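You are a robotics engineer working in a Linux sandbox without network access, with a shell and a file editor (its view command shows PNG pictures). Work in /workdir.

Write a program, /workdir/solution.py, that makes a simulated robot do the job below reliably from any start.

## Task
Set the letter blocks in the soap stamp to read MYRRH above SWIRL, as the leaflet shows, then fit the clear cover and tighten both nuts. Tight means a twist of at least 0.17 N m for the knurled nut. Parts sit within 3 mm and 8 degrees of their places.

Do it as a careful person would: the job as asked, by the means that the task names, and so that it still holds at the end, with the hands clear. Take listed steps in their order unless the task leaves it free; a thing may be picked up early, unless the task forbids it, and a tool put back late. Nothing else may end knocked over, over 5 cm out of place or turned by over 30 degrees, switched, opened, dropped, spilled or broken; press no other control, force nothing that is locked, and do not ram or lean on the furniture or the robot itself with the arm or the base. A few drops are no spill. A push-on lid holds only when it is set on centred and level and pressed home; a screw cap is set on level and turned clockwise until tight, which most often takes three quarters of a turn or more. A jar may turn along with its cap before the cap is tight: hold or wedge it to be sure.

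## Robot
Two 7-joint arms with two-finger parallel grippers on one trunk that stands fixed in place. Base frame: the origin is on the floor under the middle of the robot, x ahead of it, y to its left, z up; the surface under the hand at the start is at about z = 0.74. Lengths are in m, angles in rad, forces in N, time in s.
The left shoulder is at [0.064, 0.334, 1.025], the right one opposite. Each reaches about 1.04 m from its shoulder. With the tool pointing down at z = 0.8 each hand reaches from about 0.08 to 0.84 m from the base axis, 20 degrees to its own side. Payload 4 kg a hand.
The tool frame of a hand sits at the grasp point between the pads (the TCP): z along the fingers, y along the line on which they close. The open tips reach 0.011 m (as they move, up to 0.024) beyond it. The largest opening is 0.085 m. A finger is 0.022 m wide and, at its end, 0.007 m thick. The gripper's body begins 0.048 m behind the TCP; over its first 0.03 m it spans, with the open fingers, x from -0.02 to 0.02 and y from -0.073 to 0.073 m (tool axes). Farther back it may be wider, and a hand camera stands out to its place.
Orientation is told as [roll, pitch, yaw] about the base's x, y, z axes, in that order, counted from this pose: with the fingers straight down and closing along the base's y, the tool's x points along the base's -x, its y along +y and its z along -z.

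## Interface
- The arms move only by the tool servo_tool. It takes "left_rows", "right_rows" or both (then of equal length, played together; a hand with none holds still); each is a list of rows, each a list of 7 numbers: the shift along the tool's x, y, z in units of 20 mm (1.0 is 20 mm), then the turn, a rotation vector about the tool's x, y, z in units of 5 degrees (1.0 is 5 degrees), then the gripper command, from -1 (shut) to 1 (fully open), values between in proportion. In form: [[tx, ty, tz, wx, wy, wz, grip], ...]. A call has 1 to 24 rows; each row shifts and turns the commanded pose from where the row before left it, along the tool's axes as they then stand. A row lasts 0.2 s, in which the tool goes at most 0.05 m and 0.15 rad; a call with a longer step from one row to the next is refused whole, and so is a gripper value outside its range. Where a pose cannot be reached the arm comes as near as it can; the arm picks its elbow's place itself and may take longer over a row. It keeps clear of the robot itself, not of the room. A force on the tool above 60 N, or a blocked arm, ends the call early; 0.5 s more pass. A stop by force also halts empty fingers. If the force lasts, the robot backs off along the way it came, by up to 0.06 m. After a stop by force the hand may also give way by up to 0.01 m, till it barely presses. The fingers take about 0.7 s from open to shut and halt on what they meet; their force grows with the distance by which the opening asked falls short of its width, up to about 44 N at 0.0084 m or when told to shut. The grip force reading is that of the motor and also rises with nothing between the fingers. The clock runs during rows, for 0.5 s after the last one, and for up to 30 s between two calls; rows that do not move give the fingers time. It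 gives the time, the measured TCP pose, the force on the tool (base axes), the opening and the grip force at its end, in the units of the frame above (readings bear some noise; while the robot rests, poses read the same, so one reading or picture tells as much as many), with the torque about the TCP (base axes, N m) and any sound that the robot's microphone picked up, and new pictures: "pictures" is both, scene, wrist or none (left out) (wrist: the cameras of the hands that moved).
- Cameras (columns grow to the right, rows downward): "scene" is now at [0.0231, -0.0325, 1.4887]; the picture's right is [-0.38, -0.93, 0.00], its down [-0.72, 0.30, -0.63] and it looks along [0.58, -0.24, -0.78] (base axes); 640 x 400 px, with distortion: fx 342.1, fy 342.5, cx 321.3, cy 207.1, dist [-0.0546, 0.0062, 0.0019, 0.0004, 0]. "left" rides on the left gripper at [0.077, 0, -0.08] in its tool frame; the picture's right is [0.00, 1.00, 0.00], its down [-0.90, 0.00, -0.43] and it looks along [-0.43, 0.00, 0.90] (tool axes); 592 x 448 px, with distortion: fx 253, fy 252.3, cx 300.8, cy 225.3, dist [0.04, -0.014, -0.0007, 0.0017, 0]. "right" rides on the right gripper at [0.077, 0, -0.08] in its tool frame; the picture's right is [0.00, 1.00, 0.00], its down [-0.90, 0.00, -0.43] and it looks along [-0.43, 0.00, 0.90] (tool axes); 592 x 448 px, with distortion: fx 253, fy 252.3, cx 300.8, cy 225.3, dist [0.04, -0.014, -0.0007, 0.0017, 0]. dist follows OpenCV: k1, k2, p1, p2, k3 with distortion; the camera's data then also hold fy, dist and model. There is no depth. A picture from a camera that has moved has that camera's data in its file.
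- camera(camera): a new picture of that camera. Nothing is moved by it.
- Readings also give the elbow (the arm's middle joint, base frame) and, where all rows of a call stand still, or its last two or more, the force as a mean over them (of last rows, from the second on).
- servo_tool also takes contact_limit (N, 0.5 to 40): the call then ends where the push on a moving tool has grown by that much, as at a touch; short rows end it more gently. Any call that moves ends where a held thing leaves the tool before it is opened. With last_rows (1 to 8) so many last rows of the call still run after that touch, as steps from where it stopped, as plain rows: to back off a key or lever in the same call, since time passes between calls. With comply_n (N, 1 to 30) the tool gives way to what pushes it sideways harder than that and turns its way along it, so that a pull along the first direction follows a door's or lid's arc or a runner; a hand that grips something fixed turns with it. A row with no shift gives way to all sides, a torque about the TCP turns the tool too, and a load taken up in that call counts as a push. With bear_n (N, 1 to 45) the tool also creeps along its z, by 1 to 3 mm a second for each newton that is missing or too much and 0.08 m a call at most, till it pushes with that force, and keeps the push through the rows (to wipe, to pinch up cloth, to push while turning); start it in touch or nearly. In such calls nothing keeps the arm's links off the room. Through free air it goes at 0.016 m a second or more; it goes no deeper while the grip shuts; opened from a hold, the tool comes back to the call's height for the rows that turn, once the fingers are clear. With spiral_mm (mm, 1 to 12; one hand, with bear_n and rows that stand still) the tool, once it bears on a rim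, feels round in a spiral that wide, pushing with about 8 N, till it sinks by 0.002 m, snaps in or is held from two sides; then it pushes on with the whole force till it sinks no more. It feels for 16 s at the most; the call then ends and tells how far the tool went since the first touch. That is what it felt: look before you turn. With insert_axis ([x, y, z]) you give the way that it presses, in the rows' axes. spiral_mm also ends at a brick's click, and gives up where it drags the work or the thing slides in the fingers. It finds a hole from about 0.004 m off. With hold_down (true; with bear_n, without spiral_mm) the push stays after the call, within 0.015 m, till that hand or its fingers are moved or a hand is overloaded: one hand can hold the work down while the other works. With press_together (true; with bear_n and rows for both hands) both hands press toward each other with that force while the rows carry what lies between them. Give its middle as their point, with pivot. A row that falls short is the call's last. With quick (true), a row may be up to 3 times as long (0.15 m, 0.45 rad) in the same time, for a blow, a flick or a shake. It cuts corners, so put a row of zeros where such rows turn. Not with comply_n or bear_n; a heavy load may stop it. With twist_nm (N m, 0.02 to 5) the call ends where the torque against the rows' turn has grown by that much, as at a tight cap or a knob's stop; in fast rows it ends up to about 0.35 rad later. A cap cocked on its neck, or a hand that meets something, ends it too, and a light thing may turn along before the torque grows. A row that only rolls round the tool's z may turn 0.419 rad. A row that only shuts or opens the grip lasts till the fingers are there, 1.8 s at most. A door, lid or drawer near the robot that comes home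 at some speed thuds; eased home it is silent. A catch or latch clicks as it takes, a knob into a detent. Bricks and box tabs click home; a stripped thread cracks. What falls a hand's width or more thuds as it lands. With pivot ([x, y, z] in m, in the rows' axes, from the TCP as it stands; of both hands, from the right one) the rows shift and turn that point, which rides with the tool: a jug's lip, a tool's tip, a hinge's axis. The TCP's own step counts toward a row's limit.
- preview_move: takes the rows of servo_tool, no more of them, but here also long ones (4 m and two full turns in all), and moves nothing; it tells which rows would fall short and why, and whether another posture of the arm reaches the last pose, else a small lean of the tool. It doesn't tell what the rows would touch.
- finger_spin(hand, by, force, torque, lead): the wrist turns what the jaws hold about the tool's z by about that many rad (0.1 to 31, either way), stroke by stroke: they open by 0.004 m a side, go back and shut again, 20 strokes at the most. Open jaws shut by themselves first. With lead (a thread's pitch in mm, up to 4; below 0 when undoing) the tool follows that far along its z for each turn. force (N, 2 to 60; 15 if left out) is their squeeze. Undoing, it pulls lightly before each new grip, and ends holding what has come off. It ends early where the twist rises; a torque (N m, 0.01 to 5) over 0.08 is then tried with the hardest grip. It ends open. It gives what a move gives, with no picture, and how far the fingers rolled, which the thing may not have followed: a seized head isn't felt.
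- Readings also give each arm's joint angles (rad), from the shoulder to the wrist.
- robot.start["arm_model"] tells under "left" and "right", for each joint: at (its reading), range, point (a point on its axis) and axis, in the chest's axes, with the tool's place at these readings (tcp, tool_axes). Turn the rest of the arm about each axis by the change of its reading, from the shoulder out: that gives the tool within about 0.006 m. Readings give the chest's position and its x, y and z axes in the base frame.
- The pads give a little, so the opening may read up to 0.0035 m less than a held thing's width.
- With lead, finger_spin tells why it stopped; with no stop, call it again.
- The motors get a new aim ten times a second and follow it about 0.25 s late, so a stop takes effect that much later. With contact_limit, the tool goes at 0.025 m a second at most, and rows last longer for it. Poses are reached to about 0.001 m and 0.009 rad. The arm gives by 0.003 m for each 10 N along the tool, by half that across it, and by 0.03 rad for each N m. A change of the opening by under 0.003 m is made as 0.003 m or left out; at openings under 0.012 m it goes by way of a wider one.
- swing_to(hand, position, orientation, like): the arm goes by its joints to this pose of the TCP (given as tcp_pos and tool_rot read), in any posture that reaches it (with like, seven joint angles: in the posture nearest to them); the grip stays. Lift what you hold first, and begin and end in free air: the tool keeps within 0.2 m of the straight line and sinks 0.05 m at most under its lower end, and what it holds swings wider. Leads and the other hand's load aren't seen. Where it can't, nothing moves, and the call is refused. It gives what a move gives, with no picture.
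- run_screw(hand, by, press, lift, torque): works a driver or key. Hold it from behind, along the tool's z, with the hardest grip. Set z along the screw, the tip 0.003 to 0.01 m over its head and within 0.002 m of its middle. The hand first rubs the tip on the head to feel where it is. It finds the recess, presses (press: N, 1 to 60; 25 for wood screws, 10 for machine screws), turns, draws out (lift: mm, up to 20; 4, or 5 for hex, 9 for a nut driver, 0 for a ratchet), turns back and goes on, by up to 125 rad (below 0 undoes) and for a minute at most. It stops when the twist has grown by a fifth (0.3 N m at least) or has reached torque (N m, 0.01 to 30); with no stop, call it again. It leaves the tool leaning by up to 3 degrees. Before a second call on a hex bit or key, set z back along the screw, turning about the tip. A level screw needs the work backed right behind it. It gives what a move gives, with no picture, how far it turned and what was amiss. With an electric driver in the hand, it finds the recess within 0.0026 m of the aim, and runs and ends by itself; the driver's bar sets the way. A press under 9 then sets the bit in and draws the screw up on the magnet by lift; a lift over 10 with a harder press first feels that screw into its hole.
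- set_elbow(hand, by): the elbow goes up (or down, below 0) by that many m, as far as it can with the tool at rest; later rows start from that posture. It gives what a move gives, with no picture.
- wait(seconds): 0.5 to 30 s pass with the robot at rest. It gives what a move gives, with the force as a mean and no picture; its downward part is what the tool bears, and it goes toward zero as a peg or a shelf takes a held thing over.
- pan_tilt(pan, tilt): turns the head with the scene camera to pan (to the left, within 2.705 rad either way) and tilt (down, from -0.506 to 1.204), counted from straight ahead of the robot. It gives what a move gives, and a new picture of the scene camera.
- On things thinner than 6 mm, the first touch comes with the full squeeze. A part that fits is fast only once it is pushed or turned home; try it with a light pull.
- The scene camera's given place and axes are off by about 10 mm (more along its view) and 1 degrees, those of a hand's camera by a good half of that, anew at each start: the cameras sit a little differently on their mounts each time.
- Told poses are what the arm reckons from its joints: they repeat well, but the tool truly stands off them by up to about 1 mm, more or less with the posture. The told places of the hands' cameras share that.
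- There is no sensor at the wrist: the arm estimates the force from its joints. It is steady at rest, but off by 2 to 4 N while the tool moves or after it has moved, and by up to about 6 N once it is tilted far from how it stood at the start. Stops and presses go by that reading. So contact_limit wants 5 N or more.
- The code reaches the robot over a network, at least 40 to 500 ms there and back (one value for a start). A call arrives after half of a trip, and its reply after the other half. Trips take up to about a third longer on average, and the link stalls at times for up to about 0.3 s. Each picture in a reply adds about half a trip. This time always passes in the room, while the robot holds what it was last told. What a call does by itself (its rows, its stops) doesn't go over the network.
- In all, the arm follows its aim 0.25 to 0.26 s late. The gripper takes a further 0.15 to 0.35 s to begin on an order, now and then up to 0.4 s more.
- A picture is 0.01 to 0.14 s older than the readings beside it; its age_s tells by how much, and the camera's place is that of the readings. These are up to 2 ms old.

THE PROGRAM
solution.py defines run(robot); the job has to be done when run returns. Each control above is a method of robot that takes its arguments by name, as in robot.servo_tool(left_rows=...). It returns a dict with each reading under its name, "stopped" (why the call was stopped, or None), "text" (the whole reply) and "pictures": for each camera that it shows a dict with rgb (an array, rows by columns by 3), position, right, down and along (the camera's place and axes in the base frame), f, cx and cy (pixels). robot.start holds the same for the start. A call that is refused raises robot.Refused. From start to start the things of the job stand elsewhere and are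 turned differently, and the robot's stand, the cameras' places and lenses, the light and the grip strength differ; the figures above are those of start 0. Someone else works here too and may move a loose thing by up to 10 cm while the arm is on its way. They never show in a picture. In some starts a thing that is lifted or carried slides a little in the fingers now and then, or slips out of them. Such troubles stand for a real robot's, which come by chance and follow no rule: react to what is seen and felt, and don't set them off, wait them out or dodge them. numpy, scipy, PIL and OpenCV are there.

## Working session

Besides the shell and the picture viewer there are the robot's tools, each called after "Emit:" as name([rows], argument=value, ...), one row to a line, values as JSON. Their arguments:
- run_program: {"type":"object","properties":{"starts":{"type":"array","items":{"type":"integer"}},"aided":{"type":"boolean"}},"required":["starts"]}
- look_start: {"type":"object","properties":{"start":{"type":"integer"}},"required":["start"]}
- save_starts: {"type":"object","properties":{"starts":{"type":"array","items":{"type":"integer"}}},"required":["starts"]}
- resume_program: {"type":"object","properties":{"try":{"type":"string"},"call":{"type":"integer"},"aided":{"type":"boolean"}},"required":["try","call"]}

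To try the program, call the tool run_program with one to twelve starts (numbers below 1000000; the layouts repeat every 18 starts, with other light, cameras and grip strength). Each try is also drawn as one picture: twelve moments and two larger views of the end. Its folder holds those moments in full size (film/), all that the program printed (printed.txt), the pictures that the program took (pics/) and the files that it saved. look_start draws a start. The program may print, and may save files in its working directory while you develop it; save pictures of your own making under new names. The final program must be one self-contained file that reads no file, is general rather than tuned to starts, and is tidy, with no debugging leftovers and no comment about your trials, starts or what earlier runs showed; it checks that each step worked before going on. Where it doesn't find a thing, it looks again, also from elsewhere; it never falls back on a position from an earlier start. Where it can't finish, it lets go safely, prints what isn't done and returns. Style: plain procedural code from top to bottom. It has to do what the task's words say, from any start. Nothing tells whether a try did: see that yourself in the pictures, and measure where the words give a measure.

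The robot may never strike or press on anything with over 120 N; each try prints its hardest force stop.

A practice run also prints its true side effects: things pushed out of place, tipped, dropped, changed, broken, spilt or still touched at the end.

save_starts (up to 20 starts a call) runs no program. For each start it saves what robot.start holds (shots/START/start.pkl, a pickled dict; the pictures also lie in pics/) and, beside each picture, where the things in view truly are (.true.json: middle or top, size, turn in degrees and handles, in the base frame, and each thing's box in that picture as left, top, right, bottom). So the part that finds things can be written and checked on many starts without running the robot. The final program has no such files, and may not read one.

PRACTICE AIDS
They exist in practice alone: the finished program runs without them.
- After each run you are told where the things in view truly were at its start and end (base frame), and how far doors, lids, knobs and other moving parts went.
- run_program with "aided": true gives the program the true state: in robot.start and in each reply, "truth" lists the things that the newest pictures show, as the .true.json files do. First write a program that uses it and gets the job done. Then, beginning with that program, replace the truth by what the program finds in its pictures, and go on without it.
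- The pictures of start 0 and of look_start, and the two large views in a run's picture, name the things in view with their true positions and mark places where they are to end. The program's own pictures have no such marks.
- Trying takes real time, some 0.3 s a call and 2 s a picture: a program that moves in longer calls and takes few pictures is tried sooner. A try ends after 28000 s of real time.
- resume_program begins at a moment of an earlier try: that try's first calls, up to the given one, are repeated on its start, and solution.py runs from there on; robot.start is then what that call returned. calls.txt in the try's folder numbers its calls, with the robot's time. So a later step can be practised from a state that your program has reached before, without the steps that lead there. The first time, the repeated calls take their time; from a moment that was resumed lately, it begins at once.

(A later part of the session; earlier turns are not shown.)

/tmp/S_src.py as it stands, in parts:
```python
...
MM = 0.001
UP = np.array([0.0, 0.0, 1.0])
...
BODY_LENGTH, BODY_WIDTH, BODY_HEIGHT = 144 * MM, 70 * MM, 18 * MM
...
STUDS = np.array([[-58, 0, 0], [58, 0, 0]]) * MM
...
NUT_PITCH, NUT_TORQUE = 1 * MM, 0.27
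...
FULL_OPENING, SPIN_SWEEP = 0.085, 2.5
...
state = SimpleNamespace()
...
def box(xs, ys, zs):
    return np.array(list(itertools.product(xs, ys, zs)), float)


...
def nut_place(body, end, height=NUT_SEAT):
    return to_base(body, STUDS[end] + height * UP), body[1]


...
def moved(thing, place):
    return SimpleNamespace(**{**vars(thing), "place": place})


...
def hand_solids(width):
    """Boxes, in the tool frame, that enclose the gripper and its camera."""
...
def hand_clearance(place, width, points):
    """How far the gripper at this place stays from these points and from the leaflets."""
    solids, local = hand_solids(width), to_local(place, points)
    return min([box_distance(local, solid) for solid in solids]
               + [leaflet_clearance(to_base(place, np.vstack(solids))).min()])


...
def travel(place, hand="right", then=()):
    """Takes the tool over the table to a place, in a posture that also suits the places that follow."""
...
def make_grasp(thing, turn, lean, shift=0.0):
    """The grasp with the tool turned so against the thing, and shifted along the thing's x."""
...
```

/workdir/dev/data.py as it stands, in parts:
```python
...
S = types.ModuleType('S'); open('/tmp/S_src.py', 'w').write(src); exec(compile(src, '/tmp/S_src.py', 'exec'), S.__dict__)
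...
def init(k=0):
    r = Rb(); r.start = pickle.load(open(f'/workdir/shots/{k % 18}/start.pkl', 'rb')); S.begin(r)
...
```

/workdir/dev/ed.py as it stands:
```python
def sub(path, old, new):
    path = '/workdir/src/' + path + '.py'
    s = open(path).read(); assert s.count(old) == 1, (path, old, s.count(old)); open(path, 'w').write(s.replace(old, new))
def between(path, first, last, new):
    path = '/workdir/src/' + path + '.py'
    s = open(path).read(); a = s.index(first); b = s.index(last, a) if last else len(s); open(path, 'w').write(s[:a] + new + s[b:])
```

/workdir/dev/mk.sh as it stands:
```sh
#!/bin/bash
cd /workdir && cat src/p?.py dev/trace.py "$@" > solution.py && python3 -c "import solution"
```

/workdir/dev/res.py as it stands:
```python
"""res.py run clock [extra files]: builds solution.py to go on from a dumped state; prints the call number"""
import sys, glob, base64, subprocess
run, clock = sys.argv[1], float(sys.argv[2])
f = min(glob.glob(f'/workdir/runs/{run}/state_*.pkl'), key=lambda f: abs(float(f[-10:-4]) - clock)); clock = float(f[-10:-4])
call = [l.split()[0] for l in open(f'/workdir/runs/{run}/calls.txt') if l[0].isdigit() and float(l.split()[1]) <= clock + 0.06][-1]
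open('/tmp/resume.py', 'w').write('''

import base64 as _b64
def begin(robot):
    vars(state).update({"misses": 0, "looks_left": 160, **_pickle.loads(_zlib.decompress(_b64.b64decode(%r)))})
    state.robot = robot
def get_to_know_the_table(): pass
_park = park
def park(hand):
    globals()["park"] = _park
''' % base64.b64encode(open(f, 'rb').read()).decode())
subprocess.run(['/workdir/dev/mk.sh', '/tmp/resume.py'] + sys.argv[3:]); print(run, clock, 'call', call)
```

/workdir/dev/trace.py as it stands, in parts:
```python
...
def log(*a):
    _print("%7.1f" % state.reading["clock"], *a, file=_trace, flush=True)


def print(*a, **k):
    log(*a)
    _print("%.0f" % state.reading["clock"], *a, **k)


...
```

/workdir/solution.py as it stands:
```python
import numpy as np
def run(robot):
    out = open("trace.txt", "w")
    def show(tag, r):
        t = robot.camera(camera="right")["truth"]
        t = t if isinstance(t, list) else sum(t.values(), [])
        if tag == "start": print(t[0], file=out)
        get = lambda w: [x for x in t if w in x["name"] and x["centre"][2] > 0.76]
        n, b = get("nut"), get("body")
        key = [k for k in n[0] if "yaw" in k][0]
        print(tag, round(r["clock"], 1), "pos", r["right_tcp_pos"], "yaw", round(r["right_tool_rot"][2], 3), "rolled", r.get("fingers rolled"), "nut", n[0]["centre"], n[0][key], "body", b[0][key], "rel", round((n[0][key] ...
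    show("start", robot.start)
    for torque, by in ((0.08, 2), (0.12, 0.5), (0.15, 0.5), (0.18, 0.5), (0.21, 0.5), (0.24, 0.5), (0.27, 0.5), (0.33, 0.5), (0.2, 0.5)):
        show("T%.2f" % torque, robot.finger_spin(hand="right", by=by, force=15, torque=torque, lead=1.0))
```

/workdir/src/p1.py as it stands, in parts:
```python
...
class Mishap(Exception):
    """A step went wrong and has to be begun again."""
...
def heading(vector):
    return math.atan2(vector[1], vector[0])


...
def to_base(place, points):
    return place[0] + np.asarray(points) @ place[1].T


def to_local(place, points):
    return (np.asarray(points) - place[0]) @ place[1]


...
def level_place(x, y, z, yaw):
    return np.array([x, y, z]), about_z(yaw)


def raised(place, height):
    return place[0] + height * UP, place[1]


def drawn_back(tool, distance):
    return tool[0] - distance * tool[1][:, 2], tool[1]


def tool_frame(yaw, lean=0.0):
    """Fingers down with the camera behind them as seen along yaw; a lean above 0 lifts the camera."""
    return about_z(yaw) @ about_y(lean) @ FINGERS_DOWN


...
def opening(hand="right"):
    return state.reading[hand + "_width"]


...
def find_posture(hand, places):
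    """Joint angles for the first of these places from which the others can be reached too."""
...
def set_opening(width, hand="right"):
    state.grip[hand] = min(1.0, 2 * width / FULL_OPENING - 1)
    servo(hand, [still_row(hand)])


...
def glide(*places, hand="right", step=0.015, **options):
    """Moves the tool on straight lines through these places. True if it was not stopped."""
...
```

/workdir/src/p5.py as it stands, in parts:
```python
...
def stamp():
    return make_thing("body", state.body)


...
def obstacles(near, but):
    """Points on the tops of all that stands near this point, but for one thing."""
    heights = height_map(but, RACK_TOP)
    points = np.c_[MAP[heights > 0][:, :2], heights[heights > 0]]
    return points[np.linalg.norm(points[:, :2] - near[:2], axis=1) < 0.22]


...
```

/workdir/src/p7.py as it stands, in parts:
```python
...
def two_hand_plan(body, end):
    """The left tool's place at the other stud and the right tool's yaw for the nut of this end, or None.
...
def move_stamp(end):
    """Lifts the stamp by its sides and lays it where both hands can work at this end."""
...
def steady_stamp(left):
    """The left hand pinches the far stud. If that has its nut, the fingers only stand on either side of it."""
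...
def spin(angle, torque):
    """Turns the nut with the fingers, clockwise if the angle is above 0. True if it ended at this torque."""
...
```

```bash
cd /workdir && awk '$1>60 && $1<400' runs/027_start4/trace.txt | grep -v "refit\|above\|check" | cut -c1-170; echo; awk '$1>110 && $1<175' runs/027_start3/trace.txt | grep -v "refit\|above\|check" | cut -c1-170; grep -h "high carry" -B3 runs/027_start[23]/trace.txt | cut -c1-170
```

```text
   70.0 calibrate 5 0.13
   70.0 errors [-1.6 -3.7 -5.4 -5.8 -0.7  8.1  2.1] body  upright [ 0.5378 -0.4082  0.758 ] -90 s1.00 [(array([ 0.753, -0.421,  0.74 ]), np.float64(0.21)), (array([0.776,
   70.0 things HILMRRRWY AENOTU [('nut', 'upright'), ('cover', 'upright'), ('nut', 'upright'), ('block', 'face')]
   70.0 >set_block M
   70.0 >raise_up block  face [ 0.526 -0.723  0.749] -147 s0.96
   82.4 >take block  face [ 0.5268 -0.7223  0.749 ] -147 s0.97 turn 0.00 lean 0.00 room 0.006
   93.0 >put_down block
  100.4 carried 26 [-0.3  0.7 -0.3] 0.003 z 0.81 0.788 [ 0.3  0.3  0.5  0.  -0.5  0.2  0.5]
  112.7 >raise_up block  face [ 0.3847 -0.5595  0.749 ] 90 s0.96
  114.2 >take block  face [ 0.3847 -0.5594  0.749 ] 89 s0.97 turn 0.00 lean 0.87 room 0.019
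  127.7 >put_down block
  131.8 carried 15 [-0.3 -0.1  1.3] 0.003 z 0.804 0.799 [-0.4 -0.1 -0.8 -0.   0.4 -0.4 -0.3]
  144.7 >take block M upright [ 0.422  -0.2117  0.7685] -12 s0.94 turn 3.14 lean 0.00 room 0.058
  159.8 carried 22 [-0.1 -0.1 -0.5] 0.001 z 0.831 0.81 [ 0.2  0.1  0.3  0.  -0.3 -0.   0.3]
  164.2 down [0.2 0.1 0.8] [0.3, 0.0, -0.3]
  168.1 >set_block Y
  168.1 >take block Y upright [ 0.4554 -0.5397  0.7685] -124 s0.95 turn 3.14 lean 0.00 room 0.029
  181.6 carried 16 [-0.1 -0.3  0. ] 0.005 z 0.826 0.826 [ 0.1  0.1  0.1  0.  -0.1 -0.   0.1]
  186.6 down [-0.2 -0.5  0.3] [0.7, 0.8, -2.1]
  190.2 >set_block R
  190.2 >take block R upright [ 0.4543 -0.4327  0.7685] -84 s0.95 turn 3.14 lean 0.00 room 0.024
  198.7 Trying again to set R in socket 3: the fingers did not close on the part as they should.
  206.1 >search ('find_stamp', array([ 0.538, -0.408,  0.758]))
  208.4 >set_block R
  208.4 >take block R upright [ 0.3866 -0.4682  0.7685] -84 s0.96 turn 3.14 lean 0.00 room 0.043
  223.3 carried 15 [-0.1 -0.  -0.6] 0.007 z 0.826 0.826 [ 0.   0.   0.1  0.  -0.1 -0.   0.1]
  228.3 down [0.3 0.1 0.5] [0.0, -0.9, -0.7]
  231.9 >set_block R
  231.9 >take block R upright [ 0.7236 -0.6682  0.7685] -71 s0.94 turn 3.14 lean 0.20 room 0.016
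  241.4 >put_down block
  249.3 carried 30 [ 0.2 -0.5 -0.3] 0.004 z 0.812 0.801 [-0.   0.1 -0.1  0.   0.  -0.1 -0. ]
  258.1 >take block R upright [ 0.465  -0.5595  0.7685] -60 s0.95 turn 3.14 lean 0.00 room 0.033
  271.6 carried 15 [-0.  -0.1 -0.8] 0.002 z 0.831 0.826 [ 0.2  0.1  0.4  0.  -0.4  0.   0.3]
  276.5 down [0.  0.2 0.9] [-2.1, 1.0, 0.1]
  280.1 >set_block H
  280.1 >take block H upright [ 0.6978 -0.2438  0.7685] -39 s0.96 turn 3.14 lean 0.00 room 0.009
  294.7 carried 22 [ 0.2 -0.4  0.3] 0.005 z 0.831 0.831 [ 0.1  0.1  0.2  0.  -0.2 -0.   0.2]
  299.7 down [ 0.5 -0.1  0.9] [-0.3, 1.9, -1.0]
  303.4 >set_block S
  303.4 >take block S upright [ 0.3841 -0.5381  0.7685] -179 s0.93 turn 3.14 lean 0.00 room 0.114
  319.2 carried 22 [-0.  -0.6 -0.6] 0.002 z 0.81 0.81 [-0.1  0.1 -0.1  0.   0.1 -0.1 -0.1]
  323.5 down [-0.2  0.1  2.1] [0.3, 1.4, -0.3]
  327.5 >set_block W
  327.5 >take block W upright [ 0.6712 -0.6395  0.7685] -43 s0.90 turn 3.14 lean 0.00 room 0.028
  337.9 STOPPED stopped in row 10 (right hand): the held thing left the tool; the commanded pose is now the measured one [0.6513, -0.5305, 0.8143]
  340.5 Trying again to set W in socket 7: the part slipped out of the fingers.
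  345.3 >search ('find_stamp', array([ 0.538, -0.407,  0.758]))
  348.3 >set_block W
  348.3 >take block W upright [ 0.6496 -0.5526  0.7685] -43 s0.94 turn 3.14 lean 0.00 room 0.007
  364.2 carried 19 [-0.5  0.3 -0.1] 0.003 z 0.826 0.826 [ 0.1  0.1  0.2  0.  -0.2 -0.   0.2]
  367.8 down [-0.1  0.2 14.8] [0.1, 1.6, -1.1]
  373.2 spiral [-1.1 -2.9  0.5]
  376.8 >set_block I
  376.8 >take block I upright [ 0.4716 -0.1123  0.7685] -46 s0.97 turn 3.14 lean 0.00 room 0.045
  392.2 carried 26 [ 0.   0.  -0.5] 0.002 z 0.826 0.826 [ 0.1  0.1  0.2  0.  -0.2 -0.   0.2]
  397.1 down [-0.3  0.1  0.3] [-1.0, -0.7, -0.3]

  111.5 down [0.1 0.  0.5] [-0.7, -1.5, 1.3]
  115.4 >set_block Y
  115.4 >take block Y upright [ 0.6777 -0.6397  0.7685] 177 s0.91 turn 3.14 lean 0.00 room 0.026
  135.5 Trying again to set Y in socket 2: the fingers did not close on the part as they should.
  147.5 >search ('find_stamp', array([ 0.478, -0.341,  0.758]))
  151.6 >set_block Y
  151.6 >take block Y upright [ 0.66   -0.6876  0.7685] 177 s0.95 turn 0.00 lean 0.00 room 0.027
  174.4 carried 40 [ 0.1 -0.4 -0.2] 0.004 z 0.826 0.826 [-0.3  0.  -0.4  0.   0.3 -0.1 -0.3]
  309.1 check 6 ('W', 0.93, array([0. , 0.2, 0. ]))
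  309.1 >set_block I
  309.1 >take block I upright [ 0.7174 -0.4174  0.7685] -18 s0.92 turn 0.00 lean 0.00 room 0.009
  320.1 high carry
--
  759.8 carried 31 [ 0.2 -0.2 -0.3] 0.004 z 0.781 0.781 [-0.6  0.2 -0.8  0.   0.9 -0.1 -0.9]
  769.1 >take nut  upright [ 0.796  -0.5859  0.756 ] 0 s0.97 turn 3.67 lean 0.35 room 0.009
  782.6 >put_down nut
  782.6 high carry
```

```bash
cd /workdir/dev && python3 - <<'EOF'
from ed import sub, between
between('p7', 'def two_hand_plan(body, end):', 'def move_stamp(end):', '''def two_hand_plan(body, end):
    """The left tool's place at the other end and the right tool's yaw for the nut of this end, or None.

    The hands have room for each other if the stamp lies across the table with this end to the right.
    """
    near, far = nut_place(body, end)[0], nut_place(body, 1 - end)[0]
    if abs(heading(far - near) - math.pi / 2) > 0.4 or far[0] > 0.53 or far[1] < -0.3:
        return None
    left = raised(make_grasp(moved(stamp(), body), math.pi * (1 - end), -0.6, STUDS[1 - end, 0]).tool, 2 * MM)
    if (hand_clearance(left, FULL_OPENING, obstacles(far, stamp())) < 5 * MM
            or find_posture("left", [drawn_back(left, 0.1), left]) is None):
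        return None
    yaw = heading(far - near) - 0.6
    angles = find_posture("right", [(near + height * UP, tool_frame(yaw)) for height in (0.08, 0.015)])
    return (left, yaw) if angles is not None and -2.5 < angles[6] < 2.8 - SPIN_SWEEP else None


''')
between('p7', 'def steady_stamp(left):', 'def spin(angle, torque):', '''def steady_stamp(left):
    """The left hand takes hold of the stamp's sides at this place of its tool."""
    if not (travel(drawn_back(left, 0.1), "left", then=[left]) and glide(drawn_back(left, 0.03), hand="left")
            and glide(left, hand="left", step=0.005, contact_limit=8)):
        raise Mishap("the left hand did not get to the stamp")
    set_opening(0.0, "left")
    log("left", opening("left"), state.reading["left_wrist_force"], state.reading["left_grasp_force"])
    if abs(opening("left") - BODY_WIDTH) > 3.5 * MM:
        raise Mishap("the left hand did not close on the stamp as it should")


def free_stamp():
    if state.aim["left"][0][2] < 0.95:
        set_opening(FULL_OPENING, "left")
        glide(drawn_back(state.aim["left"], 0.1), hand="left")
        park("left")


''')
sub('p7', '''    A nut that is tight after a few turns has jammed on the thread.
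    """
    for turns in range(2, 14, 2):
        if spin(4 * math.pi, NUT_TORQUE) and spin(1.0, NUT_TORQUE):
            return turns > 4
''', '''    A nut that is tight gets a harder twist on top, as far as the fingers' grip allows, and is then tried again.
    One that is tight after a few turns has jammed on the thread.
    """
    for turns in range(2, 14, 2):
        if spin(4 * math.pi, 1.1 * NUT_TORQUE):
            spin(0.5, 1.6 * NUT_TORQUE)
            if spin(0.5, 1.1 * NUT_TORQUE):
                return turns > 4
''')
sub('p7', 'spin(-4 * math.pi, 2 * NUT_TORQUE)', 'spin(-4 * math.pi, 4 * NUT_TORQUE)')
sub('p1', 'NUT_PITCH, NUT_TORQUE = 1 * MM, 0.27', 'NUT_PITCH, NUT_TORQUE = 1 * MM, 0.17')
sub('p6', 'floor + 2.5 * MM + 11 * MM * math.sin(lean))', 'floor + 2.5 * MM + 11 * MM * abs(math.sin(lean)))')
EOF
cat > t24.py <<'EOF'
from data import *
init(0); st = S.state
def surf(solids): return np.vstack([S.box(*np.linspace(s.min(0), s.max(0), 5).T) for s in solids])
for x in (0.385, 0.445, 0.505):
  for y in (-0.1, -0.18, -0.26, -0.35):
    row = []
    for yaw, end in ((68, 0), (90, 0), (-90, 1), (112, 0)):
        b = S.level_place(x, y, 0.758, np.radians(yaw)); st.body = b; p = S.two_hand_plan(b, end)
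        if p is None: row.append('-'); continue
        left, ry = p; near = S.nut_place(b, end)[0]; pts = S.to_base(left, surf(S.hand_solids(0.085)))
        gap = min(S.hand_clearance((near + 0.012 * S.UP, S.tool_frame(ry + s)), 0.038, pts) for s in np.linspace(-2.5, 0.3, 8))
        gap2 = min(S.hand_clearance((near + 0.012 * S.UP, S.tool_frame(ry + s)), 0.038, pts) for s in np.linspace(-0.3, 2.5, 8))
        row.append('gap %.3f %.3f low %.3f %s' % (gap, gap2, S.to_base(left, np.vstack(S.hand_solids(0.07))) [:, 2].min(), S.to_local(b, left[0]).round(3)))
    print(x, y, ' | '.join(row))
EOF
cd /workdir && dev/mk.sh && cd dev && python3 t24.py; cd ..; python3 dev/res.py 027_start5 476.1
```

```text
0.385 -0.1 - | gap 0.027 0.044 low 0.745 [0.064 0.    0.006] | gap 0.027 0.044 low 0.745 [-0.064  0.     0.006] | gap 0.027 0.044 low 0.745 [0.064 0.    0.006]
0.385 -0.18 - | gap 0.027 0.044 low 0.745 [0.064 0.    0.006] | gap 0.027 0.044 low 0.745 [-0.064  0.     0.006] | gap 0.027 0.044 low 0.745 [0.064 0.    0.006]
0.385 -0.26 gap 0.027 0.044 low 0.745 [ 0.064 -0.     0.006] | gap 0.027 0.044 low 0.745 [0.064 0.    0.006] | gap 0.027 0.044 low 0.745 [-0.064  0.     0.006] | gap 0.027 0.044 low 0.745 [0.064 0.    0.006]
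0.385 -0.35 gap 0.027 0.044 low 0.745 [ 0.064 -0.     0.006] | gap 0.027 0.044 low 0.745 [0.064 0.    0.006] | gap 0.027 0.044 low 0.745 [-0.064  0.     0.006] | gap 0.027 0.044 low 0.745 [0.064 0.    0.006]
0.445 -0.1 - | gap 0.027 0.044 low 0.745 [0.064 0.    0.006] | gap 0.027 0.044 low 0.745 [-0.064  0.     0.006] | gap 0.027 0.044 low 0.745 [0.064 0.    0.006]
0.445 -0.18 - | gap 0.027 0.044 low 0.745 [0.064 0.    0.006] | gap 0.027 0.044 low 0.745 [-0.064  0.     0.006] | gap 0.027 0.044 low 0.745 [0.064 0.    0.006]
0.445 -0.26 gap 0.027 0.044 low 0.745 [0.064 0.    0.006] | gap 0.027 0.044 low 0.745 [0.064 0.    0.006] | gap 0.027 0.044 low 0.745 [-0.064  0.     0.006] | gap 0.027 0.044 low 0.745 [0.064 0.    0.006]
0.445 -0.35 gap 0.027 0.044 low 0.745 [0.064 0.    0.006] | gap 0.027 0.044 low 0.745 [0.064 0.    0.006] | gap 0.027 0.044 low 0.745 [-0.064  0.     0.006] | gap 0.027 0.044 low 0.745 [0.064 0.    0.006]
0.505 -0.1 - | gap 0.027 0.044 low 0.745 [0.064 0.    0.006] | gap 0.027 0.044 low 0.745 [-0.064  0.     0.006] | gap 0.027 0.044 low 0.745 [0.064 0.    0.006]
0.505 -0.18 - | gap 0.027 0.044 low 0.745 [0.064 0.    0.006] | gap 0.027 0.044 low 0.745 [-0.064  0.     0.006] | gap 0.027 0.044 low 0.745 [0.064 0.    0.006]
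0.505 -0.26 gap 0.027 0.044 low 0.745 [ 0.064 -0.     0.006] | gap 0.027 0.044 low 0.745 [0.064 0.    0.006] | gap 0.027 0.044 low 0.745 [-0.064  0.     0.006] | gap 0.027 0.044 low 0.745 [0.064 0.    0.006]
0.505 -0.35 gap 0.027 0.044 low 0.745 [ 0.064 -0.     0.006] | gap 0.027 0.044 low 0.745 [0.064 0.    0.006] | gap 0.027 0.044 low 0.745 [-0.064  0.     0.006] | gap 0.027 0.044 low 0.745 [0.064 0.    0.006]
027_start5 476.1 call 225
```

Emit:
resume_program(try="027_start5", call=225)

```text
start 5: the program ran to its end; ended at 1047 s after 85 calls; force stops 0; side effects: none; picture: runs/031_start5/film.png
truly, at the start (base frame, m): stamp body middle [0.617, -0.432, 0.768], turned -21.0 degrees; letter m block middle [0.5, -0.124, 0.754], turned 118.0 degrees; letter y block middle [0.478, -0.67, 0.754], turned 57.0 degrees; letter r block middle [0.782, -0.545, 0.754], turned -7.0 degrees; letter r block middle [0.751, -0.375, 0.754], turned -14.0 degrees; letter h block middle [0.726, -0.268, 0.754], turned -163.0 degrees; letter s block middle [0.565, -0.749, 0.754], turned 135.0 degrees; letter w block middle [0.703, -0.754, 0.754], turned 6.0 degrees; letter i block middle [0.768, -0.284, 0.754], turned 131.0 degrees; letter r block middle [0.445, -0.362, 0.754], turned -34.0 degrees; letter l block middle [0.609, -0.041, 0.754], turned 79.0 degrees; stamp cover middle [0.426, -0.221, 0.755], turned -25.0 degrees; knurled nut middle [0.555, -0.035, 0.748], turned -34.0 degrees; knurled nut middle [0.451, -0.552, 0.748], turned -102.0 degrees; letter t block middle [0.61, -0.536, 0.759], turned -90.0 degrees; letter u block middle [0.61, -0.582, 0.759], turned -90.0 degrees
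truly, at the end (base frame, m): stamp body middle [0.384, -0.22, 0.768], turned 89.0 degrees; letter m block middle [0.403, -0.187, 0.76], turned -91.0 degrees; letter y block middle [0.403, -0.204, 0.76], turned -91.0 degrees; letter r block middle [0.367, -0.236, 0.76], turned -91.0 degrees; letter r block middle [0.403, -0.22, 0.76], turned -91.0 degrees; letter h block middle [0.402, -0.253, 0.76], turned -91.0 degrees; letter s block middle [0.367, -0.187, 0.76], turned -91.0 degrees; letter w block middle [0.367, -0.203, 0.76], turned -91.0 degrees; letter i block middle [0.367, -0.219, 0.76], turned -91.0 degrees; letter r block middle [0.402, -0.236, 0.76], turned -91.0 degrees; letter l block middle [0.366, -0.252, 0.76], turned -91.0 degrees; stamp cover middle [0.384, -0.22, 0.79], turned 89.0 degrees; knurled nut middle [0.385, -0.162, 0.791], turned -35.0 degrees; knurled nut middle [0.384, -0.278, 0.791], turned 76.0 degrees; dish slat middle [0.558, 0.42, 0.744], turned -87.0 degrees; letter t block middle [0.61, -0.536, 0.759], turned -90.0 degrees
1038 Done: the stamp reads MYRRH above SWIRL, the cover is on and both nuts are tight.
```

```bash
cd /workdir && cat runs/031_start5/trace.txt | cut -c1-170
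```

```text
  476.1 >tighten_nut 
  476.1 >move_stamp (0, 'body  upright [ 0.6169 -0.4316  0.758 ] 158 s1.00')
  476.1 >take body  upright [ 0.6169 -0.4316  0.758 ] 158 s1.00 turn 0.00 lean 0.00 room 0.028
  478.9 refit 1.0 127 [0.0005 0.0002]
  484.0 >put_down body
  490.9 carried 26 [-0.5  0.1  0.3] 0.003 z 0.781 0.781 [ 0.2  0.2  0.3  0.  -0.4 -0.1  0.4]
  499.8 >take nut  upright [ 0.5548 -0.034   0.756 ] 0 s0.99 turn 3.67 lean 0.00 room 0.041
  519.9 carried 37 [ 0.3 -0.4  0.3] 0.002 z 0.835 0.835 [ 0.5  0.3  0.8  0.1 -0.6  0.1  0.7]
  519.9 refit 1.0 54 [0.0001 0.0078]
  530.2 left 0.07 [-0.6, 1.0, 3.0] 24.6
  530.2 refit 1.0 54 [0.0002 0.0025]
  531.2 above [-0.6 -0.4 -0.1]
  533.8 down [-0.4 -0.3  0.9] [0.6, -0.6, 0.9]
  592.7 spin 12.566 None [ 0.3835     -0.2775      0.81598752] -1.641 0.038
  653.3 spin 12.566 None [ 0.3841     -0.278       0.81338752] -1.681 0.038
  712.8 spin 12.566 None [ 0.3831     -0.2779      0.81088752] -1.7 0.0376
  725.8 spin 0.192 the twist at the wrist rose to the torque asked for [ 0.3845     -0.2775      0.81068752] -1.937 0.0376
  738.9 spin 0.279 the twist at the wrist rose to the torque asked for [ 0.3845     -0.2776      0.81088752] -2.363 0.0376
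  750.4 spin 0.017 the twist at the wrist rose to the torque asked for [ 0.3844     -0.278       0.81108752] -2.391 0.0367
  759.1 >tighten_nut 
  759.1 >move_stamp (1, 'body  upright [ 0.3852 -0.2201  0.758 ] 89 s1.00')
  759.1 >take body  upright [ 0.3852 -0.2201  0.758 ] 89 s1.00 turn 0.00 lean 0.00 room 0.140
  763.6 refit 0.98 127 [0.0007 0.0072]
  768.6 >put_down body
  776.1 carried 29 [-0.3 -0.3 -0.6] 0.005 z 0.782 0.782 [-0.6  0.2 -0.9  0.   1.  -0.1 -1. ]
  784.6 >take nut  upright [ 0.4518 -0.5506  0.756 ] 0 s0.99 turn 3.67 lean 0.00 room 0.087
  805.5 carried 33 [0.1 0.2 0.1] 0.003 z 0.835 0.835 [ 0.7  0.5  1.1  0.1 -0.8  0.3  0.9]
  805.5 refit 1.0 53 [0.0008 0.0012]
  815.6 left 0.07 [-0.1, 0.1, 1.9] 24.3
  815.6 refit 1.0 53 [0.0002 0.0025]
  816.6 above [-0.2 -0.4 -0. ]
  819.3 down [-0.3 -0.4  0.6] [-0.2, -0.6, -0.8]
  877.6 spin 12.566 None [ 0.3836     -0.2772      0.81578752] -1.627 0.0376
  937.3 spin 12.566 None [ 0.3836     -0.2774      0.81418752] -1.684 0.0376
  997.6 spin 12.566 None [ 0.3831     -0.278       0.81138752] -1.696 0.0376
 1010.7 spin 0.192 the twist at the wrist rose to the torque asked for [ 0.3843     -0.2769      0.81128752] -1.977 0.0376
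 1017.4 spin 0.506 None [ 0.3841     -0.277       0.81148752] -2.36 0.0367
 1029.2 spin 0.035 the twist at the wrist rose to the torque asked for [ 0.3842     -0.2774      0.81158752] -2.435 0.0376
 1038.0 Done: the stamp reads MYRRH above SWIRL, the cover is on and both nuts are tight.
```

```bash
cd /workdir && dev/mk.sh
```

```text
(no output)
```

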